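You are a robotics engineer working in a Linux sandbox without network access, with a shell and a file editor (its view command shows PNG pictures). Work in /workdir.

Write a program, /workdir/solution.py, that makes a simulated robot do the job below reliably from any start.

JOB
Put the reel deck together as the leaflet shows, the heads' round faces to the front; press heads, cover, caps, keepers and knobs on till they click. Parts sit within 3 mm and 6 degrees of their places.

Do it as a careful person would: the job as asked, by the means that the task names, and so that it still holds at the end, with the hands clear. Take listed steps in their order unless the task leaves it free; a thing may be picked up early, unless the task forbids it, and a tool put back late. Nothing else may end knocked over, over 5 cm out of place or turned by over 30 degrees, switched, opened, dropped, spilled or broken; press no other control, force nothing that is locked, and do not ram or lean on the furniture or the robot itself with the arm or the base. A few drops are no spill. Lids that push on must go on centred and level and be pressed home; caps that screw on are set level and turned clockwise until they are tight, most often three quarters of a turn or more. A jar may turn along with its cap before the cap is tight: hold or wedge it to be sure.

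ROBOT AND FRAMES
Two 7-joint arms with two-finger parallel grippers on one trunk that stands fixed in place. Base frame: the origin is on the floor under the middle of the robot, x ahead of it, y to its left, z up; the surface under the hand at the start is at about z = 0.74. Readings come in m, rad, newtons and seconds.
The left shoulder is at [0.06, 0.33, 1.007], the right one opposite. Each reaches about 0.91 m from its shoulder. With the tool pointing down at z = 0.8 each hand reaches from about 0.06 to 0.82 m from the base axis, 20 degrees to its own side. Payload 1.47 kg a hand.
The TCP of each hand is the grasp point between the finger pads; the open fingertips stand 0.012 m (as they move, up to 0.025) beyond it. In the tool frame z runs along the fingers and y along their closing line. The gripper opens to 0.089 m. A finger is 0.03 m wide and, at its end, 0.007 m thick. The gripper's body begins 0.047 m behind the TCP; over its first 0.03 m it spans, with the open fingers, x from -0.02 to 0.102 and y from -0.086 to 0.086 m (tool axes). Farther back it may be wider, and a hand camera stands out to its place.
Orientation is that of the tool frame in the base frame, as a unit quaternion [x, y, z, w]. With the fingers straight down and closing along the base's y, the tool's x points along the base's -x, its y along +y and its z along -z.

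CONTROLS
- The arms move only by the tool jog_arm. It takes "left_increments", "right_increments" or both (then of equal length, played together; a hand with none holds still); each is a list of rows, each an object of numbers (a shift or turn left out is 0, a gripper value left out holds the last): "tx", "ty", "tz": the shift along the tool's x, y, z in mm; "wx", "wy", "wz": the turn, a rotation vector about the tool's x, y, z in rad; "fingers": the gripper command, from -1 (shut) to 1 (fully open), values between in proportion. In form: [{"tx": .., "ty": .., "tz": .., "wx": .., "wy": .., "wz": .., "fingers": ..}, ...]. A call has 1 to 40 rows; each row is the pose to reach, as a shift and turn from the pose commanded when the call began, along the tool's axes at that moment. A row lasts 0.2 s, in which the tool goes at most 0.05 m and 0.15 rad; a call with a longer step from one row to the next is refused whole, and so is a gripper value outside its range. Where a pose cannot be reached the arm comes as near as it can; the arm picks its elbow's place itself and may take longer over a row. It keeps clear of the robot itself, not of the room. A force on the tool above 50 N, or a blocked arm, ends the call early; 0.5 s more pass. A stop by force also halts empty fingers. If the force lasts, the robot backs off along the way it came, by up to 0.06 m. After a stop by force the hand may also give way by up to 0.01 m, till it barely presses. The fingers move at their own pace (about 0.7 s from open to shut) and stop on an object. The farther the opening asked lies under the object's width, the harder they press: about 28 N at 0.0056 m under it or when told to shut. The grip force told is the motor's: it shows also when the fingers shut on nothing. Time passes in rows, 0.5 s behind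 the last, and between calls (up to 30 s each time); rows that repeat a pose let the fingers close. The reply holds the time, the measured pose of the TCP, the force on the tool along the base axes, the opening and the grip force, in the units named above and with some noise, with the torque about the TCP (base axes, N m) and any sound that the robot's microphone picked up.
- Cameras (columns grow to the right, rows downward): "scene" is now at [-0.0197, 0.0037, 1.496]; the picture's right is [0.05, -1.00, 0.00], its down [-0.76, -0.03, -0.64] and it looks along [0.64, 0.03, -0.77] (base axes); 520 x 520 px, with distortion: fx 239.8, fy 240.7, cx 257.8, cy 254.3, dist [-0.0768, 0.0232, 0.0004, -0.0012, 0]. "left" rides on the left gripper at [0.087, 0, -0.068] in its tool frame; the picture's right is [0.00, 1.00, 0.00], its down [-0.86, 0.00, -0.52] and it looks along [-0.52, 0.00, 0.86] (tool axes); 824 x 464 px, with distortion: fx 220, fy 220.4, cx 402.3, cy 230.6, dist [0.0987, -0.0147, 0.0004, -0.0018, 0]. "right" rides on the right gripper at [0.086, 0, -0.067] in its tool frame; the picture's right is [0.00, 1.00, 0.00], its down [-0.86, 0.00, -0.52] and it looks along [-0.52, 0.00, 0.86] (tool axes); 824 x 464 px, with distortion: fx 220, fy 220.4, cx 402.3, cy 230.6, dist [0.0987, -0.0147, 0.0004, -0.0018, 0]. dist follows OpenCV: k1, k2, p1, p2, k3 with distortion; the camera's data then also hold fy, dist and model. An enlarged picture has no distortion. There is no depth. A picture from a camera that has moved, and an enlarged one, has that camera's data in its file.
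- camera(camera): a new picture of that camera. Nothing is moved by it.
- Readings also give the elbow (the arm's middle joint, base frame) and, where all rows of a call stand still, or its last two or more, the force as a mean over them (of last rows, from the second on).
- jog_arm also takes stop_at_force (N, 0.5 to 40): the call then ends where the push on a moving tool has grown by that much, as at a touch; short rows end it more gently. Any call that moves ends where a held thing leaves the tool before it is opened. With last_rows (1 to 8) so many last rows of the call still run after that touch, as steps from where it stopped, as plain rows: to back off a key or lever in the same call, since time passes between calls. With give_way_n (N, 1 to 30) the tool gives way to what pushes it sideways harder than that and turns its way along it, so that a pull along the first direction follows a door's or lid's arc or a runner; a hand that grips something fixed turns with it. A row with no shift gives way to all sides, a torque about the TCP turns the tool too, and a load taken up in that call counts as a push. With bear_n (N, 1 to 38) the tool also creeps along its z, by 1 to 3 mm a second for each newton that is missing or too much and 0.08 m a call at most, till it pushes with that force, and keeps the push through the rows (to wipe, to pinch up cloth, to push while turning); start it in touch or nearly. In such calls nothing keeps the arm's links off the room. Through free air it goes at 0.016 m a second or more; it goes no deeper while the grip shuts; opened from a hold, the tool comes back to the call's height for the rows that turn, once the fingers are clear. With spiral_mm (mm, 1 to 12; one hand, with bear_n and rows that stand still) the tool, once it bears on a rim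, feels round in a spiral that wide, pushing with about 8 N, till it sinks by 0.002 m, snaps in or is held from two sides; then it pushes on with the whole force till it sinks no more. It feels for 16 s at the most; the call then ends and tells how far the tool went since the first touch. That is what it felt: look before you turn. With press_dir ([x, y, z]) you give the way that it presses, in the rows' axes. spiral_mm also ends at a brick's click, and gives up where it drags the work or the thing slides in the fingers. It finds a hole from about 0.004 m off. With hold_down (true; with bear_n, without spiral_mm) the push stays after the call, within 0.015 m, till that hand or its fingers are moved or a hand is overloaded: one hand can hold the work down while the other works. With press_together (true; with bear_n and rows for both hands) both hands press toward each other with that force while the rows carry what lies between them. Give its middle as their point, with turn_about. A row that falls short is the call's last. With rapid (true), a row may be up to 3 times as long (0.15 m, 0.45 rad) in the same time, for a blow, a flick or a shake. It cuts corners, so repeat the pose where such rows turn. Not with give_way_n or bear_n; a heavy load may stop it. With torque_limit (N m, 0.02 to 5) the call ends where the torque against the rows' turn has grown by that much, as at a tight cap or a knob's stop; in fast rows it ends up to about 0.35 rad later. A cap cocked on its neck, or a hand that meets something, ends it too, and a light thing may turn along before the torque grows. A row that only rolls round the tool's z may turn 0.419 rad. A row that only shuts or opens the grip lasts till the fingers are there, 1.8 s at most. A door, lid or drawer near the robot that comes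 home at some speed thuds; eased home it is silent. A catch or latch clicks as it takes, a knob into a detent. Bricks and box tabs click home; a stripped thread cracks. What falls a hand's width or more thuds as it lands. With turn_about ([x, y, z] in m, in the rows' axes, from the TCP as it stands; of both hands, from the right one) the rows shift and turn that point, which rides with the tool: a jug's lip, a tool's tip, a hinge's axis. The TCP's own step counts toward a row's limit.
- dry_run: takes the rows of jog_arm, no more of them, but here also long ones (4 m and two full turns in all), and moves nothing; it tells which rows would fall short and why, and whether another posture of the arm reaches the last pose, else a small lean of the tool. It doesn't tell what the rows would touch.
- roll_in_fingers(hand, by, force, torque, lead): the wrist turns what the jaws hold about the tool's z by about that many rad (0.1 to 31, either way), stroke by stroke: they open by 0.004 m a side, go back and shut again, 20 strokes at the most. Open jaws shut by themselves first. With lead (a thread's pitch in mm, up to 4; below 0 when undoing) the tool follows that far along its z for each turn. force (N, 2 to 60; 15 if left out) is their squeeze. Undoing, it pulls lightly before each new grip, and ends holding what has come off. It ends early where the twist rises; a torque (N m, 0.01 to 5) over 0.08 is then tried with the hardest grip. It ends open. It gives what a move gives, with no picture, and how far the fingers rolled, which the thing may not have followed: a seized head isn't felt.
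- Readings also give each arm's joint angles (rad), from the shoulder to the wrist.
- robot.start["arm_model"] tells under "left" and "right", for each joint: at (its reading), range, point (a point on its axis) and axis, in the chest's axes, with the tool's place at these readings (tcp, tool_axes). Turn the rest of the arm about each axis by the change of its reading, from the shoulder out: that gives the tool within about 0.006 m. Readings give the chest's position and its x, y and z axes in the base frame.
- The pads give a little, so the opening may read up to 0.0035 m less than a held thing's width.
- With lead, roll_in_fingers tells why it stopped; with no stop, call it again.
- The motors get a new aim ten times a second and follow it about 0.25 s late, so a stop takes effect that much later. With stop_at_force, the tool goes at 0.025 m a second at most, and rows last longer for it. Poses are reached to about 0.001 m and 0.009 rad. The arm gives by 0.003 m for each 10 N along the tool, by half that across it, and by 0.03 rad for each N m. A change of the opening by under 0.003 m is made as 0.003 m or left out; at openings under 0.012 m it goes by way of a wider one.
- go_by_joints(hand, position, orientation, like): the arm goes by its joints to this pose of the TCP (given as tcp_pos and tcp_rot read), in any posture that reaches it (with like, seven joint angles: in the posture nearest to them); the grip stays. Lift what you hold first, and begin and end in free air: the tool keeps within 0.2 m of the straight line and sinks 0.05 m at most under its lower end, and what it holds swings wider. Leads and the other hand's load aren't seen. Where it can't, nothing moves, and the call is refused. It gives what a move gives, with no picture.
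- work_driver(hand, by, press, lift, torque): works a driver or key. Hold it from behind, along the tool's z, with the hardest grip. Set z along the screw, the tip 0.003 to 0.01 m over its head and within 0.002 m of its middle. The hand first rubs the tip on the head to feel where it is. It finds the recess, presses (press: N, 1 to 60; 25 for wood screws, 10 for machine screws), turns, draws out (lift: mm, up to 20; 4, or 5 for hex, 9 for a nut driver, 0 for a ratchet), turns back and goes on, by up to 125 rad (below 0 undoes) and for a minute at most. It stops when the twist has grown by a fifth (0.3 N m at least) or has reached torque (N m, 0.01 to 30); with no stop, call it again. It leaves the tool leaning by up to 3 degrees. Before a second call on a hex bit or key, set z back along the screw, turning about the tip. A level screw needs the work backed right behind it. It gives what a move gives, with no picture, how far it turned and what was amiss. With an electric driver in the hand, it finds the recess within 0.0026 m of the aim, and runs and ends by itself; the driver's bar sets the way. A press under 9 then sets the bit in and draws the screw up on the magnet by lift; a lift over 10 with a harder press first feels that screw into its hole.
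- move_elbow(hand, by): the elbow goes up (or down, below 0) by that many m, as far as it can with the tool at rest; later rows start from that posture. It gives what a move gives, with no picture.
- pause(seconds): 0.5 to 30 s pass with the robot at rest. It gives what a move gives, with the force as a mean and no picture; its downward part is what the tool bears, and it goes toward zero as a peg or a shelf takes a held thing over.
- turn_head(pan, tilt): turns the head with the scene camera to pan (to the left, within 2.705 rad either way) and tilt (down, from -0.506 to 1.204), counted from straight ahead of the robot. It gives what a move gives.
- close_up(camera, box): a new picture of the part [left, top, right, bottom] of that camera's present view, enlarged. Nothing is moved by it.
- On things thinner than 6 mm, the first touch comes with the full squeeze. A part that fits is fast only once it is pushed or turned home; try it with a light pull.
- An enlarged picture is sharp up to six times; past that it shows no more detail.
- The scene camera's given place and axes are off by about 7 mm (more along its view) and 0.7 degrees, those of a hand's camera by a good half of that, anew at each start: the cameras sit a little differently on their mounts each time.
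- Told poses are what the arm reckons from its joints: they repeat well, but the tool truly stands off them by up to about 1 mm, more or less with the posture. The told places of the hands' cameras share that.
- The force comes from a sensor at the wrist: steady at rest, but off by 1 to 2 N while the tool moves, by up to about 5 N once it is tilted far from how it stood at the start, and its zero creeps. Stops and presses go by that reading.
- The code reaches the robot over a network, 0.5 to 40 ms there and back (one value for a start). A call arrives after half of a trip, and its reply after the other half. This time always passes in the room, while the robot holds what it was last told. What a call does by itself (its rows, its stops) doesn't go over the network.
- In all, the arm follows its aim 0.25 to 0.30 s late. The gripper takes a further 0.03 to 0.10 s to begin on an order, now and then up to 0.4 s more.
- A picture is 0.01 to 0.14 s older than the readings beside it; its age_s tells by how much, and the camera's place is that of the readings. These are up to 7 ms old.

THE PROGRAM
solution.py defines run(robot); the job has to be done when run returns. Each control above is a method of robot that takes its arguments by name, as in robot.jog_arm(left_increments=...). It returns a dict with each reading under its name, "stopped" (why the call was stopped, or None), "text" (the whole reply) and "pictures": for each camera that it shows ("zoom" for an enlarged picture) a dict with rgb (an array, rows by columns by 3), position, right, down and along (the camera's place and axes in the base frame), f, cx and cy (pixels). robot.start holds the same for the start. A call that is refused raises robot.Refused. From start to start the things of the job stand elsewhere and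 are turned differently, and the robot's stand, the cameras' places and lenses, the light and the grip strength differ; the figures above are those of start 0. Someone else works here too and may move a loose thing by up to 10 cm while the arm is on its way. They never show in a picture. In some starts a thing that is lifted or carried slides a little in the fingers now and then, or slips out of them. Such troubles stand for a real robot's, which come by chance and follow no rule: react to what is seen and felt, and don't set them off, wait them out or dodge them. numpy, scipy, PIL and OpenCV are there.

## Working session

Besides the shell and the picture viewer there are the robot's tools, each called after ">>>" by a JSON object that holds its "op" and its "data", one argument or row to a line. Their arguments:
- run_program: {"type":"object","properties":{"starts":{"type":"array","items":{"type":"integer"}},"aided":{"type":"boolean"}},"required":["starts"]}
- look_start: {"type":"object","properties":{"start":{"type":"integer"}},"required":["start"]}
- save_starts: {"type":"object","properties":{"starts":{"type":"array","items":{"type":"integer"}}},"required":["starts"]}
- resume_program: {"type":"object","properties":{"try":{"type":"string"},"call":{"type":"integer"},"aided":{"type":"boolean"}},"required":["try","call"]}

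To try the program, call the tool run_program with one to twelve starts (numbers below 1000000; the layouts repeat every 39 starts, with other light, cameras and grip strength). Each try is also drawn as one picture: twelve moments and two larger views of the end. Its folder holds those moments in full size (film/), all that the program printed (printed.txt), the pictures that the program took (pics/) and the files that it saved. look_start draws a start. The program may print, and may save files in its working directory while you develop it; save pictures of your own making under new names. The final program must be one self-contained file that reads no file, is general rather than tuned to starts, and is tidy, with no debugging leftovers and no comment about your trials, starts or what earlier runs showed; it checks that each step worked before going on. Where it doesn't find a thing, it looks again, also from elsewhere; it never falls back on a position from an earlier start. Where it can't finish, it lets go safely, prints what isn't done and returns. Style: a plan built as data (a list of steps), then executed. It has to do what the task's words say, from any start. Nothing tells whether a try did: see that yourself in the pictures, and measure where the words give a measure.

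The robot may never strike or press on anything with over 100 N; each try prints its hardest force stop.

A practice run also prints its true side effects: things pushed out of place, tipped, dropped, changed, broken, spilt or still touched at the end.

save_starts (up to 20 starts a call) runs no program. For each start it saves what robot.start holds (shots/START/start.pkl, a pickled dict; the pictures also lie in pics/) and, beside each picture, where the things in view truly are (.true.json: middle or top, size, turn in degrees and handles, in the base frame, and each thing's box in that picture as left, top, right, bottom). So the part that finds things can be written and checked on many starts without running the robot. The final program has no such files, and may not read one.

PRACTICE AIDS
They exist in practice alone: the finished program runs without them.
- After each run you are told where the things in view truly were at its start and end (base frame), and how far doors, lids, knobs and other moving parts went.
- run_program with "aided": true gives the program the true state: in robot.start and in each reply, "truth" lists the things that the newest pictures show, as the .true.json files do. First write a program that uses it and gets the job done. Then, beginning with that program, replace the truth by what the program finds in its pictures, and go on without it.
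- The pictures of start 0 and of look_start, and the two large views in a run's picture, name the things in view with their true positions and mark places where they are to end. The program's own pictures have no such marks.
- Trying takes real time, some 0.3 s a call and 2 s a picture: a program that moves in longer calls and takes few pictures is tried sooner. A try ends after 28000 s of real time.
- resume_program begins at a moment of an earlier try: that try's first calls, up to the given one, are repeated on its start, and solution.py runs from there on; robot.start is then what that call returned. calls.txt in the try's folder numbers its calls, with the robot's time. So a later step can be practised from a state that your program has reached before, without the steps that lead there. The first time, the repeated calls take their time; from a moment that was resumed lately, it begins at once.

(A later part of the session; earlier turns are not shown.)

```bash
cd /workdir; cat src/00_head.py src/10_shapes.py src/20_fit.py
```

```text
"""Puts the reel deck together. Lengths are in mm, angles in degrees, poses are 4 x 4 matrices."""
from collections import namedtuple
from functools import cached_property

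import cv2
import numpy as np
from scipy.optimize import linear_sum_assignment
from scipy.spatial.transform import Rotation

UP = np.array([0., 0., 1.])


# ---------------------------------------------------------------- poses

def unit(v):
    return v / np.maximum(np.linalg.norm(v, axis=-1, keepdims=True), 1e-12)


def shift(x=0., y=0., z=0.):
    T = np.eye(4)
    T[:3, 3] = x, y, z
    return T


def turn(x=0., y=0., z=0.):
    """The turn by a rotation vector."""
    T = np.eye(4)
    T[:3, :3] = cv2.Rodrigues(np.radians([x, y, z]))[0]
    return T


def placed(T, point):
    """The pose with the axes of T at another point."""
    T = T.copy()
    T[:3, 3] = point
    return T


def moved(T, x):
    """T after a shift x[:3] and a turn x[3:] about its origin, both along the outer axes."""
    return placed(turn(*x[3:6]) @ T, T[:3, 3] + x[:3])


def inv(T):
    return np.linalg.inv(T)


def apply(T, points):
    return np.asarray(points) @ T[:3, :3].T + T[:3, 3]


def turn_of(T):
    return np.degrees(Rotation.from_matrix(T[:3, :3]).as_rotvec())


def angle(a, b):
    return np.degrees(np.arccos(np.clip(unit(a) @ unit(b), -1, 1)))


def swing(a, b):
    """The shortest turn that takes direction a to direction b."""
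    return turn(*unit(np.cross(a, b) + 1e-9 * np.cross(a, [0.6, 0.8, 0.1])) * angle(a, b))


def heading(v):
    return np.degrees(np.arctan2(v[1], v[0]))


def tool(yaw, tilt=0., roll=0.):
    """Fingers down, the camera on the side that yaw points to; tilt raises the camera."""
    return turn(z=yaw) @ turn(x=180) @ turn(y=tilt) @ turn(x=roll)


# ---------------------------------------------------------------- shapes

class Shape:
    """Sample points on the edges and faces of a thing, and the convex pieces that it is made of."""
    SIDES = 18

    def __init__(self, *solids):
        edges, faces, pieces = ([item for solid in solids for item in solid[k]] for k in range(3))
        self.point, self.tangent, self.left, self.right, self.smooth = map(np.array, zip(*edges))
        self.spot, self.normal, self.paint = map(np.array, zip(*faces))
        self.planes = np.array([p + p[:1] * (self.SIDES + 2 - len(p)) for p in pieces])
        self.skin = np.r_[self.point, self.spot]
        self.solids = [np.array([edge[0] for edge in solid[0]]) for solid in solids]
        self.middle = (self.point.min(0) + self.point.max(0)) / 2
        self.radius = np.linalg.norm(self.point - self.middle, axis=1).max()

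    def hides(self, points, eye, margin=-0.15):
        """Which points the shape hides from an eye."""
        hidden = np.linalg.norm(np.cross(unit(points - eye), self.middle - eye), axis=1) < self.radius + 2
        n, d = self.planes[..., :3], self.planes[..., 3] + margin
        gap = (d[..., None] - n @ points[hidden].T).astype(np.float32)
        rate = gap - (d - n @ eye)[..., None].astype(np.float32)
        t = gap / np.where(np.abs(rate) < 1e-6, 1e-6, rate)
        enter = np.where(rate <= -1e-6, t, 0).max(1)
        leave = np.where(rate > -1e-6, t, 1).min(1)
        hidden[hidden] = (np.maximum(enter, 0) < np.minimum(leave, 1)).any(0)
        return hidden

    def seen_edges(self, eye):
        ray = unit(eye - self.point)
        a, b = (ray * self.left).sum(1), (ray * self.right).sum(1)
        index = np.flatnonzero(np.where(self.smooth, (a > 0) != (b > 0), np.maximum(a, b) > 0.03))
        return index[~self.hides(self.point[index], eye)]

    def seen_faces(self, eye):
        index = np.flatnonzero((unit(eye - self.spot) * self.normal).sum(1) > 0.25)
        return index[~self.hides(self.spot[index], eye)]


def spread(length, step):
    n = max(1, int(np.ceil(length / step)))
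    return (np.arange(n) + 0.5) / n


def turned(profile, paints, at=(0, 0)):
    """A round solid. The profile (radius, z) runs from the bottom's middle round the outside to the top's."""
    edges, faces, pieces = [], [], []
    origin, profile = np.array([*at, 0.]), np.array(profile, float)
    paints = (paints.split() * len(profile))[:len(profile) - 1]

    def around(n, phase=0.):
        return [np.array([np.cos(a), np.sin(a), 0]) for a in (np.arange(n) + phase) * 2 * np.pi / n]

    normals = unit(np.diff(profile, axis=0)[:, ::-1] * [1, -1])
    for i, (a, b, (out, up)) in enumerate(zip(profile, profile[1:], normals)):
        length = np.linalg.norm(b - a)
        if i and a[0] > 0:
            smooth = normals[i - 1] @ normals[i] > 0.85 and paints[i - 1] == paints[i]
            edges += [(origin + a[0] * e + a[1] * UP, np.cross(UP, e), normals[i - 1, 0] * e + normals[i - 1, 1] * UP,
                       out * e + up * UP, smooth) for e in around(int(np.clip(3 * a[0], 12, 72)))]
        if length > 1.6:
            for t in spread(length, max(3.5, a[0] / 5, b[0] / 5)):
                r, z = a + t * (b - a)
                faces += [(origin + r * e + z * UP, out * e + up * UP, paints[i])
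                          for e in around(int(np.clip(1.6 * r, 6, 30)), t)]
        if b[1] > a[1]:
            pieces.append([[*(out * e + up * UP), (out * e + up * UP) @ origin + 0.985 * out * a[0] + up * a[1]]
                           for e in around(Shape.SIDES)] + [[0, 0, 1, b[1] + 0.1], [0, 0, -1, 0.1 - a[1]]])
        if b[1] > a[1] + 1.6:
            for t in spread(length, 2.5):
                r, z = a + t * (b - a)
                edges += [(origin + r * e + z * UP, out * UP - up * e, out * f + up * UP, out * g + up * UP, True)
                          for e, f, g in zip(around(36), around(36, -0.5), around(36, 0.5))]
    return edges, faces, pieces


def prism(corners, low, high, paint, step=2.5):
    """A solid on a convex outline that runs anticlockwise; without height, a mark on a top."""
    edges, faces = [], []
    corners = np.c_[corners, np.zeros(len(corners))]
    sides = np.roll(corners, -1, 0) - corners
    outs = unit(np.cross(sides, UP))
    for i, (a, side, out) in enumerate(zip(corners, sides, outs)):
        length = np.linalg.norm(side)
        for t in spread(length, step):
            edges.append((a + t * side + high * UP, side / length, UP, out if high > low else UP, False))
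            if high > low:
                edges.append((a + t * side + low * UP, side / length, -UP, out, False))
        if high > low:
            edges += [(a + (low + t * (high - low)) * UP, UP, outs[i - 1], out, outs[i - 1] @ out > 0.6)
                      for t in spread(high - low, step)]
            faces += [(a + s * side + (low + t * (high - low)) * UP, out, paint)
                      for s in spread(length, 1.5 * step) for t in spread(high - low, 1.5 * step)]
    first, size, reach = corners.min(0), np.ptp(corners, axis=0), (outs * corners).sum(1)
    grid = [first + size * [s, t, 0] for s in spread(size[0], 1.5 * step) for t in spread(size[1], 1.5 * step)]
    for z, out in [(high, UP), (low, -UP)][:2 if high > low else 1]:
        faces += [(p + z * UP, out, paint) for p in grid if (outs @ p < reach - 0.5).all()]
    planes = np.c_[outs, reach].tolist() + [[0, 0, 1, high + 0.1], [0, 0, -1, 0.1 - low]]
    return edges, faces, [planes] if high > low else []


def oblong(length, width, at=(0, 0)):
    return np.array([(-1, -1), (1, -1), (1, 1), (-1, 1)]) * [length / 2, width / 2] + at


# ---------------------------------------------------------------- pictures and fitting

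# Relative to the deck's plate: log(red / green), log(blue / green), their spreads, least and most brightness.
PAINTS = {
    'white': (0.03, 0.05, 0.15, 0.15, 0.48, 9), 'black': (0.15, 0, 0.6, 0.45, -9, 0.42),
    'metal': (0.02, 0.06, 0.18, 0.17, 0.36, 9), 'brass': (0.14, -0.65, 0.27, 0.42, 0.3, 9),
    'orange': (0.62, -0.68, 0.24, 0.38, 0.25, 9), 'red': (0.88, 0, 0.26, 0.25, 0.3, 9),
    'blue': (-0.35, 0.5, 0.3, 0.3, 0.15, 9), 'green': (-0.3, 0, 0.17, 0.2, 0.1, 0.75),
    'mat': (0.5, 0.02, 0.17, 0.14, 0.2, 9), 'wood': (0.17, -0.28, 0.13, 0.17, 0.35, 9),
    'any': (0, 0, 9, 9, -9, 9)}
TURNS = 8


class Picture:
    """A picture without distortion, the pose of its camera, and the colour that the deck's plate has in it."""

    def __init__(self, rgb, f, centre, pose, white=(200., 200., 200.)):
        self.rgb, self.f, self.centre, self.pose, self.white = rgb, f, np.array(centre), pose, np.float32(white)
        self.tone = cv2.GaussianBlur(np.log(rgb.astype(np.float32) + 16), (0, 0), 0.9)
        self.own, self.hidden_by, self.shrunk = [], [], {}

    def scale(self, point):
        """Pixels to the mm at a point."""
        return self.f / apply(inv(self.pose), point)[2]

    def coarse(self, point, grain):
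        """The picture with pixels no finer than `grain` mm at a point."""
        k = min(1., 1.2 ** -round(np.log(grain * self.scale(point)) / np.log(1.2)))
        if k not in self.shrunk:
            rgb = cv2.resize(self.rgb, None, fx=k, fy=k, interpolation=cv2.INTER_AREA)
            self.shrunk[k] = Picture(rgb, k * self.f, k * (self.centre + 0.5) - 0.5, self.pose, self.white)
        self.shrunk[k].pose, self.shrunk[k].hidden_by = self.pose, self.hidden_by
        return self.shrunk[k]

    @cached_property
    def layers(self):
        """Maps from 0 to 1: an edge is near (one for each way that it runs), then each paint shows."""
        gx, gy = (cv2.Sobel(self.tone, -1, *order) / 8 for order in ((1, 0), (0, 1)))
        slopes = [np.linalg.norm(gx * np.cos(a) + gy * np.sin(a), axis=2) for a in np.arange(TURNS) * np.pi / TURNS]
        layers = []
        for k, slope in enumerate(slopes):
            clear = np.maximum(slope - 1.2 * slopes[k - TURNS // 2] - 0.012, 0)
            layers.append(cv2.GaussianBlur(clear / (clear + 0.02), (0, 0), 0.7))
        colour = self.rgb.astype(np.float32) / self.white
        red, green, blue = np.log(colour + 0.04).transpose(2, 0, 1)
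        light = colour.max(2)
        for a, b, da, db, dark, bright in PAINTS.values():
            hue = np.exp(-0.5 * (((red - green - a) / da) ** 2 + ((blue - green - b) / db) ** 2) ** 2)
            layers.append(hue * np.clip(0.5 + 7 * np.minimum(light - dark, bright - light), 0, 1))
        return np.array(layers, np.float32)

    def paint(self, name):
        return self.layers[TURNS + list(PAINTS).index(name)]

    def read(self, image, points):
        u, v = np.clip(np.rint(self.project(points)), 0, np.array(image.shape[1::-1]) - 1).astype(int).T
        return image[v, u]

    def pixels(self, local):
        return local[..., :2] / np.maximum(local[..., 2:], 1) * self.f + self.centre

    def project(self, points):
        return self.pixels(apply(inv(self.pose), points))

    def on_level(self, pixels, z):
        ray = np.c_[(np.reshape(pixels, (-1, 2)) - self.centre) / self.f, np.ones(np.size(pixels) // 2)] @ self.pose[:3, :3].T
        return self.pose[:3, 3] + ray * ((z - self.pose[2, 3]) / ray[:, 2:])

    def shows(self, points, border=3):
        """Which points of the room lie in the picture and behind nothing that is known."""
        uv = self.project(points)
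        seen = ((uv > border) & (uv < np.array(self.rgb.shape[1::-1]) - border)).all(1)
        for shape, pose in self.hidden_by:
            back = inv(pose)
            seen[seen] = ~shape.hides(apply(back, points[seen]), apply(back, self.pose[:3, 3]), 0.6)
        return seen

    def behind(self, others, point, radius):
        """Notes which of the (shape, pose) pairs may hide something within a radius of a point."""
        ray = unit(point - self.pose[:3, 3])
        self.hidden_by = self.own + [
            (shape, pose) for shape, pose in others
            if np.linalg.norm(np.cross(ray, apply(pose, shape.middle) - point)) < shape.radius + radius]
        return self

    def outline(self, shape, pose):
        """The edge samples in view: their numbers, pixels and normals."""
        index = shape.seen_edges(apply(inv(pose), self.pose[:3, 3]))
        index = index[self.shows(apply(pose, shape.point[index]))]
        uv = self.project(apply(pose, shape.point[index]))
        along = self.project(apply(pose, shape.point[index] + 0.1 * shape.tangent[index])) - uv
        return index, uv, unit(along)[:, ::-1] * [1, -1]

    def nearest_edges(self, uv, normal, reach):
        """How far along its normal each sample finds a clear edge, and how clear that is (0 to 1)."""
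        steps = np.arange(-np.ceil(reach) - 2, np.ceil(reach) + 3)
        line = uv[:, None] + steps[:, None] * normal[:, None]
        side = normal[:, None, ::-1] * [1, -1]
        rows = [cv2.remap(self.tone, (line + k * side).astype(np.float32), None, cv2.INTER_LINEAR,
                          borderMode=cv2.BORDER_REPLICATE) for k in (-1.5, 0, 1.5)]
        profile = sum(rows) / 3
        slope = np.linalg.norm(profile[:, 2:] - profile[:, :-2], axis=2) / 2
        skew = np.linalg.norm(rows[2] - rows[0], axis=2)[:, 2:-2] / 3
        a, b, c = slope[:, :-2], slope[:, 1:-1], slope[:, 2:]
        offset = steps[2:-2] + (a - c) / np.minimum(2 * (a - 2 * b + c), -1e-6)
        clear = np.where((b >= a) & (b > c), np.maximum(b - 1.5 * skew - 0.012, 0), 0)
        clear /= clear + 0.04
        best = np.arange(len(uv)), (clear * np.exp(-(offset / reach) ** 2)).argmax(1)
        return np.clip(offset[best], -reach - 1, reach + 1), clear[best]

    def match(self, shape, pose, offsets=np.zeros((1, 3)), samples=70):
        """How well (0 to 1) edges and paints agree with a shape at a pose, for each offset of that pose."""
        edges, _, normal = self.outline(shape, pose)
        faces = shape.seen_faces(apply(inv(pose), self.pose[:3, 3]))
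        faces = faces[self.shows(apply(pose, shape.spot[faces]))]
        if len(edges) < 10 or len(faces) < 5:
            return np.zeros(len(offsets))
        ways = np.rint(np.arctan2(normal[:, 1], normal[:, 0]) * TURNS / np.pi).astype(int) % TURNS
        ray, out = unit(pose[:3, 3] - self.pose[:3, 3]), shape.normal[faces] @ pose[:3, :3].T
        mirrors_ground = (shape.paint[faces] == 'metal') & (ray[2] - 2 * (out @ ray) * out[:, 2] < 0)
        paints = TURNS + np.array([list(PAINTS).index(p) for p in np.where(mirrors_ground, 'any', shape.paint[faces])])
        back, score = inv(self.pose), 1
        offsets = (offsets @ back[:3, :3].T).astype(np.float32)
        for points, layer, power in ((shape.point[edges], ways, 0), (shape.spot[faces], paints, -0.5)):
            keep = np.linspace(0, len(points) - 1, min(samples, len(points))).astype(int)
            local, layer = apply(back @ pose, points[keep]).astype(np.float32), layer[keep]
            uv = np.clip(self.pixels(local + offsets[:, None]) + 0.5, 0, np.array(self.rgb.shape[1::-1]) - 1).astype(int)
            weight = np.bincount(layer)[layer] ** float(power) * np.where(layer == len(self.layers) - 1, 1e-6, 1)
            score = score * (self.layers[layer, uv[..., 1], uv[..., 0]] @ weight / weight.sum())
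        return np.sqrt(score)


def search(picture, shape, poses, offsets, keep=1):
    """The best of all poses at all offsets, as (score, pose)."""
    scores = np.array([picture.match(shape, pose, offsets) for pose in poses])
    return [(scores[k].max(), shift(*offsets[scores[k].argmax()]) @ poses[k]) for k in np.argsort(-scores.max(1))[:keep]]


def grid(reach, step):
    """Level offsets within a reach."""
    x, y = np.meshgrid(*[np.arange(-(reach // step), reach // step + 1) * step] * 2)
    return np.c_[x.ravel(), y.ravel(), 0 * x.ravel()][np.hypot(x, y).ravel() <= reach]


def fit(scene, sigma, reaches):
    """The parameters that lay the shapes' edges on the pictures' edges, and the share of edges found.

    scene(x) lists (picture, camera pose, shape, pose); sigma is the expected size of each parameter."""
    sigma = np.array(sigma, float)
    x, support = np.zeros(len(sigma)), 0.
    for reach in reaches:
        matches, weight = [], []
        for picture, camera, shape, pose in scene(x):
            picture.pose = camera
            index, uv, normal = picture.outline(shape, pose)
            scale = picture.f / np.linalg.norm(pose[:3, 3] - camera[:3, 3])
            offset, clear = picture.nearest_edges(uv, normal, max(1.5, reach * scale)) if len(uv) else ([], [])
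            matches.append((index, uv + np.reshape(offset, (-1, 1)) * normal, normal / scale))
            weight.append(clear)
        weight = np.concatenate(weight)
        if len(weight) < 12:
            return x, 0.

        def misses(x):
            return np.concatenate([
                ((picture.pixels(apply(inv(camera) @ pose, shape.point[index])) - goal) * normal).sum(1)
                for (picture, camera, shape, pose), (index, goal, normal) in zip(scene(x), matches)])

        miss = misses(x)
        J = np.array([(misses(x + 0.01 * e) - miss) / 0.01 for e in np.eye(len(x))]).T
        step = np.zeros(len(x))
        for width in (0.7 * reach, 0.4 * reach, 0.3 * reach, 0.3 * reach):
            w = weight / (1 + ((miss + J @ step) / width) ** 2) ** 2 / (3 * width) ** 2
            step = -np.linalg.solve(J.T @ (w[:, None] * J) + np.diag(sigma ** -2), J.T @ (w * miss) + x / sigma ** 2)
        x = x + step
        support = np.mean(weight * np.exp(-((miss + J @ step) / reach) ** 2))
    for picture, camera, _, _ in scene(x):
        picture.pose = camera
    return x, support


def fit_pose(pictures, shape, pose, reaches=(1.5, 1, 0.6, 0.4, 0.4), sigma=(8, 8, 8, 20, 20, 20)):
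    x, support = fit(lambda x: [(p, p.pose, shape, moved(pose, x)) for p in pictures], sigma, reaches)
    return moved(pose, x), support
```

```bash
cd /workdir; cat src/30_parts.py src/40_arm.py
```

```text
# ---------------------------------------------------------------- the kit and the deck

TABLE, TRAY, DECK_TOP = 740., 749., 795.

# width and zone: across and along the part where it is gripped; bore: how far it slides on to its seat.
Part = namedtuple('Part', 'name shape height width zone bore round clicks')


def head(name, paint):
    outline = [(9, -10), (9, 10), (-3, 10), (-7.55, 5.75), (-9, 0), (-7.55, -5.75), (-3, -10)]
    shape = Shape(prism(oblong(7.4, 11.5), 0, 8.1, 'brass'), prism(outline, 8.1, 23.2, 'metal'),
                  prism(outline, 23.2, 28, paint))
    return Part(name, shape, 28, 20, (8, 28), 8, False, True)


def reel(name, paint):
    shape = Shape(turned([(0, 0), (63.4, 0), (63.4, 0.9), (50, 0.9)], paint),
                  turned([(0, 10.1), (63.4, 10.1), (63.4, 11), (46, 11), (22, 11), (16.9, 11), (16.9, 22.7),
                          (16.5, 23), (4.2, 23), (0, 23)], f'any any {paint} any any black black black black'))
    return Part(name, shape, 23, 34, (11, 23), 48, True, False)


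ERASE, RECORD, PLAY = head('erase head', 'black'), head('record head', 'red'), head('play head', 'blue')
FULL, EMPTY = reel('full reel', 'brass'), reel('empty reel', 'metal')
COVER = Part('head cover', Shape(prism(oblong(30.6, 139.8), 13, 21.7, 'green', 4), *[
    turned([(0, 0), (3.2, 0), (6.4, 0), (6.4, 13), (0, 13)], 'black green green green', (0, y)) for y in (-62, 62)]),
    22, 31, (13, 22), 12, False, True)
PINCH = Part('pinch roller', Shape(turned(
    [(0, 0), (3.2, 0), (6.6, 0), (13.4, 0), (14, 0.6), (14, 13.4), (13.4, 14), (6.6, 14), (3.2, 14), (0, 14)],
    'black brass black black black black black brass black')), 14, 28, (1, 13), 23, True, False)
GUIDE = Part('guide roller', Shape(turned(
    [(0, 0), (3.2, 0), (10.5, 0), (11, 0.5), (11, 2), (9.4, 3.3), (9.4, 10.7), (11, 12), (11, 13.5), (10.5, 14),
     (3.2, 14), (0, 14)], 'black ' + 'metal ' * 9 + 'black')), 14, 22, (1, 13), 23, True, False)
CAP = Part('roller cap', Shape(turned(
    [(0, 0), (3.2, 0), (7.5, 0), (7.5, 7.9), (7.05, 11.6), (6.15, 12.5), (0, 12.5)], 'any' + ' white' * 5)),
    12.5, 15, (0, 10), 9, True, True)
PLATTER = Part('reel platter', Shape(turned(
    [(0, 0), (4.2, 0), (25.4, 0), (26, 0.6), (26, 10.2), (25.3, 11), (24.6, 11), (24.6, 12), (4.2, 12), (0, 12)],
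    'any metal metal metal metal metal black black any')), 12, 52, (1, 10), 48, True, False)
KEEPER = Part('reel keeper', Shape(turned(
    [(0, 0), (4.2, 0), (11, 0), (11, 11.9), (9.1, 17.8), (8, 19), (0, 19)], 'any' + ' orange' * 5)),
    19, 22, (0, 13), 13, True, True)
KNOB = Part('black knob', Shape(turned(
    [(0, 0), (3.2, 0), (11.5, 0), (11.5, 10.6), (10.7, 17.5), (9.5, 18.8), (8.55, 19), (0, 19)],
    'black ' * 6 + 'metal')), 19, 23, (0, 13), 12, True, True)
KIT = (ERASE, RECORD, PLAY, COVER, PINCH, GUIDE, CAP, PLATTER, FULL, EMPTY, KEEPER, KNOB)
HEADS, REVERSIBLE = (ERASE, RECORD, PLAY), (PINCH, GUIDE)


def post(at, radius, height, base, base_height, paint):
    nose = 0.35 * radius
    return [turned([(0, 0), (base, 0), (base, base_height), (0, base_height)], paint, at),
            turned([(0, base_height), (radius, base_height), (radius, height - nose), (radius - nose, height),
                    (0, height)], 'metal', at)]


def bare_deck():
    """The deck about the middle of its plate; x runs to its back and y to its left."""
    solids = [prism(oblong(215, 292.7), 0, 0, 'white', 4), *post((-82, -88), 3, 35, 6, 12, 'brass'),
              turned([(0, 0), (3, 0), (3, 25.4), (2.4, 26), (0, 26)], 'metal', (-63, -88))]
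    for y, paint in ((36, 'black'), (0, 'red'), (-36, 'blue')):
        solids += [prism(oblong(5.85, 20.75, (-73.5, y)), 0, 0, paint),
                   prism(oblong(17.7, 20.7, (-57, y)), 0, 8.7, 'black'),
                   prism(oblong(8.8, 12.75, (-57, y)), 8.7, 8.7, 'any')]
    for side in (1, -1):
        solids += [*post((43, 75 * side), 4, 50, 9, 2, 'brass'), *post((-44, 124 * side), 3, 35, 6, 12, 'brass'),
                   *post((-57, 62 * side), 3, 30, 6, 18, 'metal'),
                   turned([(0, 3), (3, 3), (3, 14), (2, 15), (0, 15)], 'metal', (-89, 124 * side))]
    return Shape(*solids)


DECK = bare_deck()
LEAFLET = Shape(prism(oblong(306, 408, (153, 0)), -1, 0, 'white', 16))
CASE = Shape(prism(oblong(220, 300), TABLE - DECK_TOP, -1.5, 'green', 8), prism(oblong(215, 292.7), -1.5, 0, 'white', 8))

# seat: where the part's foot ends, on the deck; entry: the height at which it meets its pin or socket.
Step = namedtuple('Step', 'part seat entry')
PLAN = [
    Step(ERASE, (-57, 36, 0.7), 8.7), Step(RECORD, (-57, 0, 0.7), 8.7), Step(PLAY, (-57, -36, 0.7), 8.7),
    Step(COVER, (-57, 0, 18), 30),
    Step(PINCH, (-82, -88, 12), 35), Step(GUIDE, (-44, 124, 12), 35), Step(GUIDE, (-44, -124, 12), 35),
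    Step(CAP, (-82, -88, 26), 35), Step(CAP, (-44, 124, 26), 35), Step(CAP, (-44, -124, 26), 35),
    Step(PLATTER, (43, 75, 2), 50), Step(PLATTER, (43, -75, 2), 50),
    Step(FULL, (43, 75, 14), 50), Step(EMPTY, (43, -75, 14), 50),
    Step(KEEPER, (43, 75, 37), 50), Step(KEEPER, (43, -75, 37), 50),
    Step(KNOB, (-89, 124, 3), 15), Step(KNOB, (-89, -124, 3), 15),
]


# ---------------------------------------------------------------- the robot

def fingertip(width):
    """How far the fingertips stand beyond the TCP at an opening."""
    return np.sqrt(55 ** 2 - (width / 2 - 8.9) ** 2) - 30


def fingers(width):
    tip = fingertip(width)
    return Shape(*[solid for side in (1, -1) for solid in (
        prism(oblong(30.6, 6.6, (0, side * (width / 2 + 3.3))), tip - 40, tip, 'black', 3),
        prism(oblong(18, 6, (0, side * (width / 2 + 9.3))), tip - 40, tip - 8.5, 'black', 3))])


class Chain:
    """Forward and inverse kinematics of one arm, for many poses at once."""
    LEVER = 300.

    def __init__(self, model, chest):
        self.at = np.array(model['at'])
        self.low, self.high = np.array(model['range']).T
        self.point = apply(chest, 1000 * np.array(model['point']))
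        self.axis = unit(np.array(model['axis'])) @ chest[:3, :3].T
        self.tcp = apply(chest, 1000 * np.array(model['tcp']))
        self.frame = chest[:3, :3] @ Rotation.from_matrix(np.array(model['tool_axes']).T).as_matrix()
        self.cross = np.array([np.cross(np.eye(3), a) for a in self.axis])

    def forward(self, q):
        """The tool's poses, and the joints' places and axes."""
        R, t = np.tile(np.eye(3), (len(q), 1, 1)), np.zeros((len(q), 3))
        points, axes = np.zeros((2, len(q), 7, 3))
        for j, K in enumerate(self.cross):
            points[:, j], axes[:, j] = R @ self.point[j] + t, R @ self.axis[j]
            a = (q[:, j] - self.at[j])[:, None, None]
            R = R @ (np.eye(3) + np.sin(a) * K + (1 - np.cos(a)) * (K @ K))
            t = points[:, j] - R @ self.point[j]
        T = np.tile(np.eye(4), (len(q), 1, 1))
        T[:, :3, :3], T[:, :3, 3] = R @ self.frame, R @ self.tcp + t
        return T, points, axes

    def error(self, goals, T):
        twist = Rotation.from_matrix(goals[:, :3, :3] @ T[:, :3, :3].transpose(0, 2, 1))
        return np.c_[(goals - T)[:, :3, 3] / self.LEVER, twist.as_rotvec()]

    def refine(self, goals, q, steps=30):
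        """Joint angles near q that reach the goals, and by how much they miss them."""
        q = np.array(np.broadcast_to(q, (len(goals), 7)))
        for i in range(steps):
            T, points, axes = self.forward(q)
            J = np.concatenate([np.cross(axes, T[:, None, :3, 3] - points) / self.LEVER, axes], 2)
            pull = -q * [0, 0, 0.25, 0, 0.04, 0, 0]
            pull += 0.5 * (np.maximum(self.low + 0.3 - q, 0) - np.maximum(q - self.high + 0.3, 0))
            pull *= i < steps - 5
            rest = self.error(goals, T) - (pull[:, None] @ J)[:, 0]
            dq = pull + (J @ np.linalg.solve(J.transpose(0, 2, 1) @ J + 3e-3 * np.eye(6), rest[..., None]))[..., 0]
            dq /= np.maximum(1, np.abs(dq).max(1, keepdims=True) / 0.4)
            q = np.clip(q + dq, self.low + 0.03, self.high - 0.03)
        return q, self.LEVER * np.linalg.norm(self.error(goals, self.forward(q)[0]), axis=1)

    def strain(self, q, miss):
        """How awkward a posture is: a stretched or swung elbow, a joint near its stop, a straight wrist."""
        room = np.minimum(q - self.low, self.high - q).min(1)
        cost = (0.6 * np.abs(q[:, 2]) + 0.15 * np.abs(q[:, 4]) + 4 * np.maximum(0.45 - room, 0)
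                + 3 * np.maximum(1.0 - q[:, 3], 0) + 2 * np.maximum(0.35 - np.abs(q[:, 5]), 0))
        return np.where((miss < 0.5) & (room > 0.1) & (q[:, 3] > 0.62) & (np.abs(q[:, 2]) < 1.1), cost, np.inf)

    def solve(self, goals):
        """The easiest posture for each goal, and its strain (infinite when out of reach)."""
        goals = np.reshape(goals, (-1, 4, 4))
        wrist = goals[:, :3, 3] - 150 * goals[:, :3, 2] - self.point[0]
        found = []
        for bend in (1.1, -0.5):
            q = np.tile([0, 0.3, 0, 1.7, 0, bend, 0], (len(goals), 1))
            q[:, 0] = np.arctan2(wrist[:, 1], wrist[:, 0]) * np.sign(self.axis[0, 2])
            T, _, axes = self.forward(q)
            a, b = T[:, :3, 2], goals[:, :3, 2]
            x = T[:, :3, 0] - (a + b) * ((T[:, :3, 0] * b).sum(1) / (1.001 + (a * b).sum(1)))[:, None]
            roll = np.arctan2((np.cross(x, goals[:, :3, 0]) * b).sum(1), (x * goals[:, :3, 0]).sum(1))
            q[:, 6] = roll * np.sign((axes[:, 6] * a).sum(1))
            q, miss = self.refine(goals, q)
            found.append((q, self.strain(q, miss)))
        (first, one), (second, other) = found
        return np.where((one <= other)[:, None], first, second), np.minimum(one, other)


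class Camera:
    """Takes enlarged pictures; `fix` is the camera's true pose in its told one."""

    def __init__(self, rig, name):
        self.rig, self.name, self.fix = rig, name, np.eye(4)
        self.lens = rig.robot.start['pictures'].get(name) or rig.robot.camera(camera=name)['pictures'][name]
        self.size = np.array(self.lens['rgb'].shape[1::-1])
        self.white = np.ones(3)

    @staticmethod
    def told(shot):
        T = shift(*1000 * np.array(shot['position']))
        T[:3, :3] = Rotation.from_matrix(np.c_[shot['right'], shot['down'], shot['along']]).as_matrix()
        return T

    def take(self, told, points):
        """A picture just wide enough for the points, from a camera told to be at a pose."""
        lens, local = self.lens, apply(inv(told @ self.fix), points)
        local[:, 2] = np.maximum(local[:, 2], 0.4 * np.linalg.norm(local[:, :2], axis=1))
        K = np.array([[lens['f'], 0, lens['cx']], [0, lens.get('fy', lens['f']), lens['cy']], [0, 0, 1]])
        uv = cv2.projectPoints(local, np.zeros(3), np.zeros(3), K, np.array(lens.get('dist', [0] * 5), float))[0][:, 0]
        uv = np.clip(uv, 0, self.size)
        half = self.size / 2 * np.clip((np.ptp(uv, axis=0) / self.size).max(), 1 / 6, 0.9)
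        middle = np.clip((uv.min(0) + uv.max(0)) / 2, half, self.size - half)
        box = [int(round(v)) for v in (*middle - half, *middle + half)]
        shot = self.rig.call('close_up', camera=self.name, box=box)['pictures']['zoom']
        picture = Picture(shot['rgb'], shot['f'], (shot['cx'], shot['cy']), self.told(shot) @ self.fix)
        picture.told, picture.camera = self.told(shot), self
        return picture


class Arm:
    """One arm with its gripper and its camera."""

    def __init__(self, rig, side):
        self.rig, self.side, self.sign = rig, side, 1 if side == 'left' else -1
        chest = shift(*1000 * np.array(rig.state['chest position']))
        chest[:3, :3] = np.array(rig.state['chest axes']).T
        self.chain = Chain(rig.state['arm_model'][side], chest)
        self.camera = Camera(rig, side)
        self.mount = inv(self.pose) @ Camera.told(self.camera.lens)

    def reading(self, name):
        return np.array(self.rig.state[f'{self.side}_{name}'], float)

    @property
    def pose(self):
        T = shift(*1000 * self.reading('tcp_pos'))
        T[:3, :3] = Rotation.from_quat(self.reading('tcp_rot')).as_matrix()
        return T

    @property
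    def joints(self):
        return self.reading('joint angles')

    @property
    def width(self):
        return 1000 * float(self.reading('width'))

    def rows(self, path, step, rest):
        rows, back, last = [], inv(self.pose), self.pose
        for goal in path:
            x = np.r_[goal[:3, 3] - last[:3, 3], turn_of(goal @ inv(last))]
            n = int(max(1, np.ceil(np.linalg.norm(x[:3]) / step), np.ceil(np.linalg.norm(x[3:]) / 7.5)))
            for k in range(1, n + 1):
                T = back @ moved(last, x * k / n)
                rows.append(dict(zip(('tx', 'ty', 'tz', 'wx', 'wy', 'wz'),
                                     np.r_[T[:3, 3], np.radians(turn_of(T))].tolist())))
            last = goal
        return rows + [dict(rows[-1]) for _ in range(rest)]

    def jog(self, *path, step=40., rest=0, width=None, **options):
        """Moves straight from pose to pose; gives the robot's reply."""
        rows = self.rows(path, step, rest)
        if width is not None:
            for row in rows:
                row['fingers'] = float(np.clip(width / 44.45 - 1, -1, 1))
        reply = self.rig.call('jog_arm', **{f'{self.side}_increments': rows[:40]}, **options)
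        if len(rows) - rest > 40 and not reply['stopped']:
            return self.jog(path[-1], step=step, rest=rest, **options)
        return reply

    def grip(self, width):
        self.jog(self.pose, width=width)

    def swing_to(self, goal, joints):
        return self.rig.call('go_by_joints', hand=self.side, position=(goal[:3, 3] / 1000).tolist(),
                             orientation=Rotation.from_matrix(goal[:3, :3]).as_quat().tolist(), like=joints.tolist())

    def look(self, points):
        picture = self.camera.take(self.pose @ self.mount, points)
        picture.hand = picture.told @ inv(self.mount)
        picture.hidden_by.append((fingers(self.width), picture.hand))
        return picture

    def facing(self, point, distance, axes, above=10.):
        """The tool's pose with these axes whose camera has a point so many degrees above its middle."""
        eye = self.mount @ self.camera.fix @ turn(x=above) @ shift(z=distance)
        return placed(axes, point - axes[:3, :3] @ eye[:3, 3])


class Rig:
    """The robot, with its latest readings."""

    def __init__(self, robot):
        self.robot, self.state = robot, dict(robot.start)
        self.arms = [Arm(self, side) for side in ('left', 'right')]
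        self.scene = Camera(self, 'scene')

    def call(self, control, **arguments):
        reply = getattr(self.robot, control)(**arguments)
        self.state.update(reply)
        return reply


def around(point, radius):
    return np.asarray(point) + radius * np.r_[np.eye(3), -np.eye(3)]
```

```bash
cd /workdir; cat src/50_bench.py; cat off.py t8.py dev/dbg.py
```

```text
# ---------------------------------------------------------------- finding parts in pictures

class Thing:
    """A part at a pose, and how well a picture bore that out."""

    def __init__(self, part, pose, score=1.):
        self.part, self.pose, self.score = part, pose, score

    @property
    def middle(self):
        return apply(self.pose, UP * self.part.height / 2)

    @property
    def tilt(self):
        return min(angle(self.pose[:3, 2], UP * side) for side in ((1, -1) if self.part in REVERSIBLE else (1,)))

    def overlaps(self, other):
        return np.linalg.norm((self.middle - other.middle)[:2]) < 0.4 * (self.part.width + other.part.width)


def rests(part):
    """The ways in which a part may stand, lean or lie, as turns."""
    if part.round:
        tilts = (30, 90, 150) if part.width < 30 else (15,)
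        ways = [turn(z=a) @ turn(y=tilt) for tilt in tilts for a in range(0, 360, 20 if tilt == 90 else 45)]
        return ways + [np.eye(4), turn(x=180)]
    if part is COVER:
        return [turn(z=a) @ turn(y=tilt) for tilt in (0, 55, -55) for a in range(0, 180, 10 if tilt else 5)]
    return [turn(z=a) @ down for down in (np.eye(4), turn(y=-90), turn(y=90), turn(x=90), turn(x=-90), turn(x=180))
            for a in range(0, 360, 15)]


def set_on(part, axes, point):
    """The pose with these axes whose middle is over a point and whose lowest spot is level with it."""
    middle = axes[:3, 2] * part.height / 2
    return placed(axes, point - [middle[0], middle[1], (part.shape.skin @ axes[2, :3]).min()])


def blobs(picture, part, scale):
    """Pixels at which a patch of the part's paints and size shows, the clearest first."""
    paints = {'black'} if part in (FULL, EMPTY) else set(part.shape.paint) - {'any', 'brass'}
    share = np.max([picture.paint(name) for name in paints], axis=0)
    sigma = 0.33 * scale * (60 if part is COVER else part.width)
    stands_out = cv2.GaussianBlur(share, (0, 0), sigma) - cv2.GaussianBlur(share, (0, 0), 2 * sigma)
    peak = stands_out == cv2.dilate(stands_out, np.ones((2 * int(sigma) + 3,) * 2, np.uint8))
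    v, u = np.nonzero(peak & (stands_out > 0.1))
    return np.c_[u, v][np.argsort(-stands_out[v, u])]


def agreement(pictures, part, pose):
    return np.mean([p.coarse(pose[:3, 3], 0.4).match(part.shape, pose, samples=300)[0] for p in pictures])


def examine(picture, part, point, keep=4):
    """The likeliest ways in which the part rests near a point of the ground, as far as one picture tells."""
    grain = 2.5 if part.shape.radius > 40 else 1.
    offsets = grid(30 if part is COVER else 5 + 0.15 * part.width, 1.4 * grain)
    found = []
    for score, pose in search(picture.coarse(point, grain), part.shape,
                              [set_on(part, axes, point) for axes in rests(part)], offsets, keep):
        if score > 0.3:
            pose, _ = fit_pose([picture], part.shape, pose, np.array([2, 1.5, 1, 0.7]) * grain, (3, 3, 0.1, 12, 12, 12))
            found.append(Thing(part, pose, agreement([picture], part, pose)))
    return sorted(found, key=lambda thing: -thing.score)


def plate_colour(pictures, deck):
    spots = apply(deck, grid(95, 10))
    return np.median(np.concatenate([p.read(p.rgb, spots[p.shows(spots)]) for p in pictures]), axis=0)


def find_deck(picture):
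    """The deck's pose in a wide picture of the table, or None."""
    pixels = picture.rgb.reshape(-1, 3)
    picture.white = np.float32(np.median(pixels[pixels.min(1) >= np.percentile(pixels.min(1), 90)], axis=0))
    middle = np.array([650, 0, DECK_TOP])
    _, case = search(picture.coarse(middle, 5), CASE, [shift(*middle) @ turn(z=a) for a in range(0, 180, 4)], grid(240, 6))[0]
    case, _ = fit_pose([picture], CASE, case, (8, 6, 4, 3, 2), (10, 10, 0.1, 0.1, 0.1, 5))
    ways = [fit_pose([picture], DECK, case @ turn(z=a), (4, 3, 2, 2), (5, 5, 0.1, 0.1, 0.1, 2))[0] for a in (0, 180)]
    scores = [picture.match(DECK, pose, samples=600)[0] for pose in ways]
    return ways[np.argmax(scores)] if max(scores) > 0.42 else None


# ---------------------------------------------------------------- the bench

class Relief:
    """Heights over the table, on a grid."""
    CELL, CORNER, SIZE = 1.5, np.float32([150, -900]), (640, 1200)

    def __init__(self, z=TABLE):
        self.z = np.full(self.SIZE, z, np.float32)

    def cells(self, points):
        return np.clip((points[..., :2] - self.CORNER) / self.CELL + 0.5, 0, np.float32(self.SIZE) - 1).astype(np.int32)

    def points(self, mask, z):
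        return np.c_[np.argwhere(mask) * self.CELL + self.CORNER, np.full(np.count_nonzero(mask), z)]

    def at(self, points):
        cells = self.cells(points)
        return self.z[cells[..., 0], cells[..., 1]]

    def add(self, points):
        """Raises the ground under the hull of the points to the highest of them."""
        cells = self.cells(points)
        (a, b), (c, d) = cells.min(0), cells.max(0) + 1
        block = np.zeros((c - a, d - b), np.float32)
        cv2.fillConvexPoly(block, cv2.convexHull((cells - (a, b))[:, ::-1].astype(np.int32)), float(points[:, 2].max()))
        self.z[a:c, b:d] = np.maximum(self.z[a:c, b:d], block)

    def grown(self, margin):
        size = 2 * int(round(margin / self.CELL)) + 1
        return Relief(cv2.dilate(self.z, cv2.getStructuringElement(cv2.MORPH_ELLIPSE, (size, size))))


class Bench:
    """What is known of the table: the deck, the trays, the leaflet, and the loose and the mounted parts."""

    def __init__(self, deck):
        self.deck, self.loose, self.done, self.doubted = deck, [], [], []
        self.ground, self.rails, self.leaflet = Relief(), Relief(), []
        self.middle = np.r_[deck[:2, 3], TRAY]
        self.tiles = self.middle + [(x, y, 0) for y in (430, 160, -160, -430) for x in (-120, 110)]

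    def mounted(self, deck):
        return [(step.part.shape, deck @ shift(*step.seat)) for step in self.done]

    def known(self, but=None):
        """All known things but one, as (shape, pose)."""
        return ([(CASE, self.deck), (DECK, self.deck)] + self.mounted(self.deck) + self.leaflet
                + [(thing.part.shape, thing.pose) for thing in self.loose if thing is not but])

    def relief(self, but=None):
        relief = Relief(np.maximum(self.ground.z, self.rails.z))
        for shape, pose in self.known(but):
            for solid in shape.solids if shape is not LEAFLET else [shape.skin[shape.skin[:, 0] < x] for x in range(20, 321, 20)]:
                points = apply(pose, solid)
                relief.add(points if shape is not LEAFLET else np.r_[points[points[:, 2] > points[:, 2].max() - 25] - [8, 0, 0], points + [150, 0, 0]])
        return relief

    def tile_of(self, points):
        return np.linalg.norm(points[:, None, :2] - self.tiles[:, :2], axis=2).argmin(1)

    def painted(self, pictures, paint, mask, z):
        """In which cells of a mask a paint shows at a height."""
        points = self.ground.points(mask, z)
        tile, there = self.tile_of(points), np.zeros(len(points), bool)
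        for k, picture in enumerate(pictures):
            index = np.flatnonzero(tile == k)
            index = index[picture.read(picture.paint(paint), points[index]) > 0.5]
            there[index] = picture.shows(points[index])
        found = np.zeros(Relief.SIZE, np.uint8)
        found[mask] = there
        return cv2.morphologyEx(found, cv2.MORPH_OPEN, np.ones((3, 3)))

    def find_furniture(self, wide, pictures):
        """Enters the trays by their red mats, and the leaflet that stands behind them."""
        near = Relief(0)
        near.add(np.c_[oblong(560, 1200, self.middle[:2]), np.ones(4)])
        _, label, stats, _ = cv2.connectedComponentsWithStats(self.painted(pictures, 'mat', near.z > 0, TRAY))
        trays = []
        for k in 1 + np.argsort(-stats[1:, cv2.CC_STAT_AREA])[:2]:
            middle, size, slant = cv2.minAreaRect(np.float32(self.ground.points(label == k, 0)[:, :2]))
            trays.append(np.c_[cv2.boxPoints((middle, np.add(size, 12), slant)), [TRAY] * 4])
            self.ground.add(trays[-1])
        if len(trays) == 2:
            self.middle = np.mean(trays, axis=(0, 1))
        foot = self.middle + [200, 0, TABLE - TRAY]
        wide.behind([(CASE, self.deck)], foot, 400)
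        poses = [shift(*foot) @ turn(z=a) @ turn(y=-74) for a in range(-6, 7, 2)]
        self.leaflet = [(LEAFLET, search(wide.coarse(foot, 3), LEAFLET, poses, grid(70, 3))[0][1])]

    def find_rails(self, pictures):
        """Enters the wooden rails on the trays."""
        for picture, tile in zip(pictures, self.tiles):
            picture.behind(self.known(), tile, 220)
        inside = cv2.erode(self.ground.z, np.ones((19, 19))) > TABLE
        self.rails.z[self.painted(pictures, 'wood', inside, TRAY + 10) > 0] = TRAY + 10

    def spots(self, picture, part, centre, radius, known):
        """Points of the ground near a centre on which the part may lie, by the patches of its paints."""
        rough = picture.behind(known, centre, radius).coarse(centre, 1.5)
        pixels, rise = blobs(rough, part, rough.scale(centre))[:40], 0.6 * part.height
        points = rough.on_level(pixels, DECK_TOP + rise)
        off_deck = (np.abs(apply(inv(self.deck), points)[:, :2]) > (110, 150)).any(1)
        points[off_deck] = rough.on_level(pixels[off_deck], TRAY + rise)
        off_tray = off_deck & (self.ground.at(points) < TRAY)
        points[off_tray] = rough.on_level(pixels[off_tray], TABLE + rise)
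        near = (np.linalg.norm((points - centre)[:, :2], axis=1) < radius) & rough.shows(points)
        on_table = (np.abs(points - self.middle - [25, 0, 0])[:, :2] < (265, 640)).all(1)
        return points[near & on_table] - UP * rise

    def survey(self, pictures, wanted):
        """Finds the wanted parts anew in pictures of the tiles: the large ones first, then the small."""
        self.loose = []
        for large in (True, False):
            parts = [part for part in wanted if (part.shape.radius > 25) == large]
            known, finds = self.known(), []
            for k, picture in enumerate(pictures):
                for part in (part for part in KIT if part in parts):
                    points = self.spots(picture, part, self.tiles[k], 230, known)
                    for point in points[self.tile_of(points) == k][:10]:
                        finds += examine(picture.behind(known, point, part.shape.radius), part, point)[:1]
            self.loose += self.assign(finds, parts)

    def assign(self, finds, parts):
        """Shares the finds out among the parts, at most one to a place."""
        for thing in finds:
            thing.score -= 0.15 * sum(other.part is thing.part and other.overlaps(thing) for other in self.doubted)
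        places = []
        for thing in sorted(finds, key=lambda thing: -thing.score):
            place = next((place for place in places if place[0].overlaps(thing)), None)
            if place:
                place.append(thing)
            else:
                places.append([thing])
        table = [[next((thing for thing in place if thing.part is part), None) for part in parts] for place in places]
        gain = np.reshape([max(thing.score - 0.4, 0) if thing else 0 for row in table for thing in row], (len(places), len(parts)))
        return [table[i][j] for i, j in zip(*linear_sum_assignment(gain, maximize=True)) if gain[i, j] > 0]
import glob,pickle,json,sys
exec(''.join(open(f).read() for f in sorted(glob.glob('/workdir/src/[0-9]*.py'))))
np.set_printoptions(precision=2,suppress=True,linewidth=170)
def told(p):
    T=np.eye(4); T[:3,:3]=Rotation.from_matrix(np.c_[p['right'],p['down'],p['along']]).as_matrix(); T[:3,3]=np.array(p['position'])*1000; return T
def corr(x): return shift(*x[:3])@turn(*x[3:6])
def pic(p,x=np.zeros(6)):
    q=Picture(np.ascontiguousarray(p['rgb']),p['f'],(p['cx'],p['cy']),told(p)@corr(x)); q.told=told(p); q.raw=p; return q
def loadj(d):
    out=[]
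    for f in sorted(glob.glob(d+'/pics/*_zoom.json')):
        p=json.load(open(f)); p['rgb']=cv2.imread(f[:-4]+'png')[:,:,::-1]; out.append(p)
    return out
def draw(p,items,s=1,gain=1.3,col=(0,255,0),crop=None):
    im=cv2.resize(np.clip(p.rgb*gain,0,255).astype(np.uint8),None,fx=s,fy=s,interpolation=cv2.INTER_CUBIC if s>=1 else cv2.INTER_AREA)
    for sh,T in items:
        i,uv,n=p.outline(sh,T)
        for u in (uv+.5)*s-.5: cv2.circle(im,tuple(np.round(u*8).astype(int)),7,col,-1,cv2.LINE_AA,3)
    if crop is not None:
        c,w,h=crop; u=(p.project(c)*s); im=cv2.getRectSubPix(im,(w,h),(float(round(u[0]))+.5*(w%2==0),float(round(u[1]))+.5*(h%2==0)))
    return im[::-1,::-1]
def sheet(ims,cols,name='v/a.png'):
    h=max(i.shape[0] for i in ims); w=max(i.shape[1] for i in ims); M=np.zeros((h*((len(ims)+cols-1)//cols),w*cols,3),np.uint8)
    for k,i in enumerate(ims): M[k//cols*h:k//cols*h+i.shape[0],k%cols*w:k%cols*w+i.shape[1]]=i
    cv2.imwrite(name,M[:,:,::-1])
def dimfit(build,d,free,groups,reaches,gsig,vsig=(.3,.3,.3,.12,.12,.12),dsig=3.):
    """groups: list of [pose, pictures]; refines dims, group poses and per-view camera offsets"""
    d=dict(d); views=[(gi,p) for gi,(T,ps) in enumerate(groups) for p in ps]
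    base=[p.pose.copy() for _,p in views]; T0=[g[0] for g in groups]
    nd,ng,nv=len(free),len(groups),len(views); d0=np.array([d[k] for k in free],float)+1e-3
    x=np.zeros(nd+6*ng+6*nv); sig=np.r_[[dsig]*nd,np.tile(gsig,ng),np.tile(vsig,nv)]
    for reach in reaches:
        for k,v in zip(free,d0+x[:nd]): d[k]=v
        S=build(d); dP=[]
        for k in free:
            for e in (1e-4,-1e-4):
                S2=build(dict(d,**{k:d[k]+e}))
                if len(S2.point)==len(S.point): break
            dP.append((S2.point-S.point)/e)
        Js,Ms,Ws=[],[],[]
        for vi,(gi,p) in enumerate(views):
            a,b=nd+6*gi,nd+6*ng+6*vi
            T=moved(T0[gi],x[a:a+6]); p.pose=moved(base[vi],x[b:b+6]); groups[gi][0]=T
            i,uv,n=p.outline(S,T)
            if len(i)<5: continue
            sc=p.f/np.linalg.norm(apply(T,S.point[i]).mean(0)-p.pose[:3,3])
            off,cl=p.nearest_edges(uv,n,max(1.5,reach*sc)); goal=uv+off[:,None]*n
            f=lambda P,T,C:((p.pixels(apply(inv(C)@T,P))-goal)*n).sum(1)/sc
            m=f(S.point[i],T,p.pose); J=np.zeros((len(i),len(x)),np.float32)
            for k in range(nd): J[:,k]=(f(S.point[i]+.01*dP[k][i],T,p.pose)-m)/.01
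            for k,e in enumerate(np.eye(6)*.01):
                J[:,a+k]=(f(S.point[i],moved(T,e),p.pose)-m)/.01; J[:,b+k]=(f(S.point[i],T,moved(p.pose,e))-m)/.01
            Js.append(J);Ms.append(m);Ws.append(cl)
        J,m,cl=np.concatenate(Js).astype(float),np.concatenate(Ms),np.concatenate(Ws); st=np.zeros(len(x))
        for wd in (.7*reach,.4*reach,.3*reach):
            w=cl/(1+((m+J@st)/wd)**2)**2/(3*wd)**2
            st=-np.linalg.solve(J.T@(w[:,None]*J)+np.diag(sig**-2.),J.T@(w*m)+x/sig**2)
        x=x+st
    print('support',np.mean(cl*np.exp(-((m+J@st)/reach)**2)).round(3),{k:round(float(d[k]),2) for k in free})
    return d,x[nd+6*ng:].reshape(-1,6)
STARTS=[1,2,4,5,9,12,13,15,17,20,22,23]
def data(s):
    D=pickle.load(open(f'/workdir/runs/010_start{s}/data.pkl','rb')); V=[]
    for v in D['views']:
        p=Picture(cv2.imdecode(v['png'],1),v['f'],v['centre'],v['told'].copy()); p.__dict__.update({k:v[k] for k in v if k not in('png','centre')})
        if v['hand'] is not None: p.own=[(fingers(v['width']),v['hand'])]; p.hidden_by=list(p.own)
        V.append(p)
    return V,D['things']
def caldata(s):
    V,th=data(s); C=pickle.load(open('/workdir/cal10.pkl','rb'))[s]
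    for p in V:
        if p.side: p.pose=p.told@C[p.side][0]; p.white=np.float32(C[p.side][2])
        else: p.pose=p.told@C['scene']; p.white=np.float32(C['scene_white'])
    return V,th,C['left'][1]
BY={k.name:k for k in KIT}
exec(open('off.py').read())
import time
for s in map(int,sys.argv[1:]):
    V,th,deck=caldata(s); t0=time.time(); B=Bench(deck); P=V[1:9]
    B.find_furniture(V[0],P); t1=time.time()
    keep=[]; old=B.assign
    def spy(f,p): keep.extend(f); return old(f,p)
    B.assign=spy
    B.survey(P,[st.part for st in PLAN]); t2=time.time(); B.find_rails(P)
    out=[]; E=[]
    for f in B.loose:
        ts=[t for t in th if t['name']==f.part.name]
        if not ts: out.append('%s %.2f/%d'%(f.part.name[:4],f.score,f.tilt)); continue
        t=min(ts,key=lambda t:np.linalg.norm(np.array(t['centre'])*1000-f.middle)); e=f.middle-np.array(t['centre'])*1000; E.append(e)
        tt=min(t['tilt'],180-t['tilt']) if f.part in REVERSIBLE else t['tilt']
        if np.linalg.norm(e)>5 or abs(f.tilt-tt)>8 or f.score<.7: out.append('%s %.2f/%d(%d)%s'%(f.part.name,f.score,f.tilt,tt,e.round().astype(int).tolist()))
    junk=[f for f in keep if not any(f.overlaps(g) for g in B.loose)]; j=max(junk,key=lambda f:f.score)
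    print(s,len(B.loose),len(keep),'%.1f %.1f %.1fs'%(t1-t0,t2-t1,time.time()-t2),'junk',j.part.name,round(j.score,2),(j.middle-B.middle).round(),'leaf',(B.leaflet[0][1][:2,3]-B.middle[:2]).round(),out)
    pickle.dump((B.ground.z,B.rails.z,B.middle,B.leaflet[0][1],[(f.part.name,f.pose,f.score) for f in B.loose]),open(f'v/bench{s}.pkl','wb'))


import pickle, time
LOG = open('log.txt', 'w')
def fmt(x):
    if isinstance(x, np.ndarray): return str(np.round(x, 2).tolist())
    if isinstance(x, (float, np.floating)): return '%.2f' % x
    return str(x)
def log(*a): print(*map(fmt, a), file=LOG, flush=True)
def pz(T): return np.r_[T[:3, 3], turn_of(T)]
_call = Rig.call
STD = ('t', 'left_', 'right_', 'chest', 'head pan', 'right joints allow', 'left joints allow')
def call(self, control, **kw):
    try: r = _call(self, control, **kw)
    except Exception as e:
        log('   REFUSED', control, e); raise
    self.n = getattr(self, 'n', 0) + 1
    if 't' in r:
        h = kw.get('hand') or ('left' if 'left_increments' in kw else 'right')
        extra = [l for l in r['text'].split('\n') if not l.startswith(('t:',) + STD[1:])]
        log('   #%d' % self.n, r['t'], control[:3], h[0], {k: v for k, v in kw.items() if k in ('stop_at_force', 'bear_n', 'spiral_mm', 'give_way_n')} or '',
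            np.array(r[h + '_tcp_pos']) * 1000, 'F', r[h + '_force'], 'w', r[h + '_width'] * 1000, r[h + '_finger_force'], ' | '.join(extra))
    return r
Rig.call = call
```

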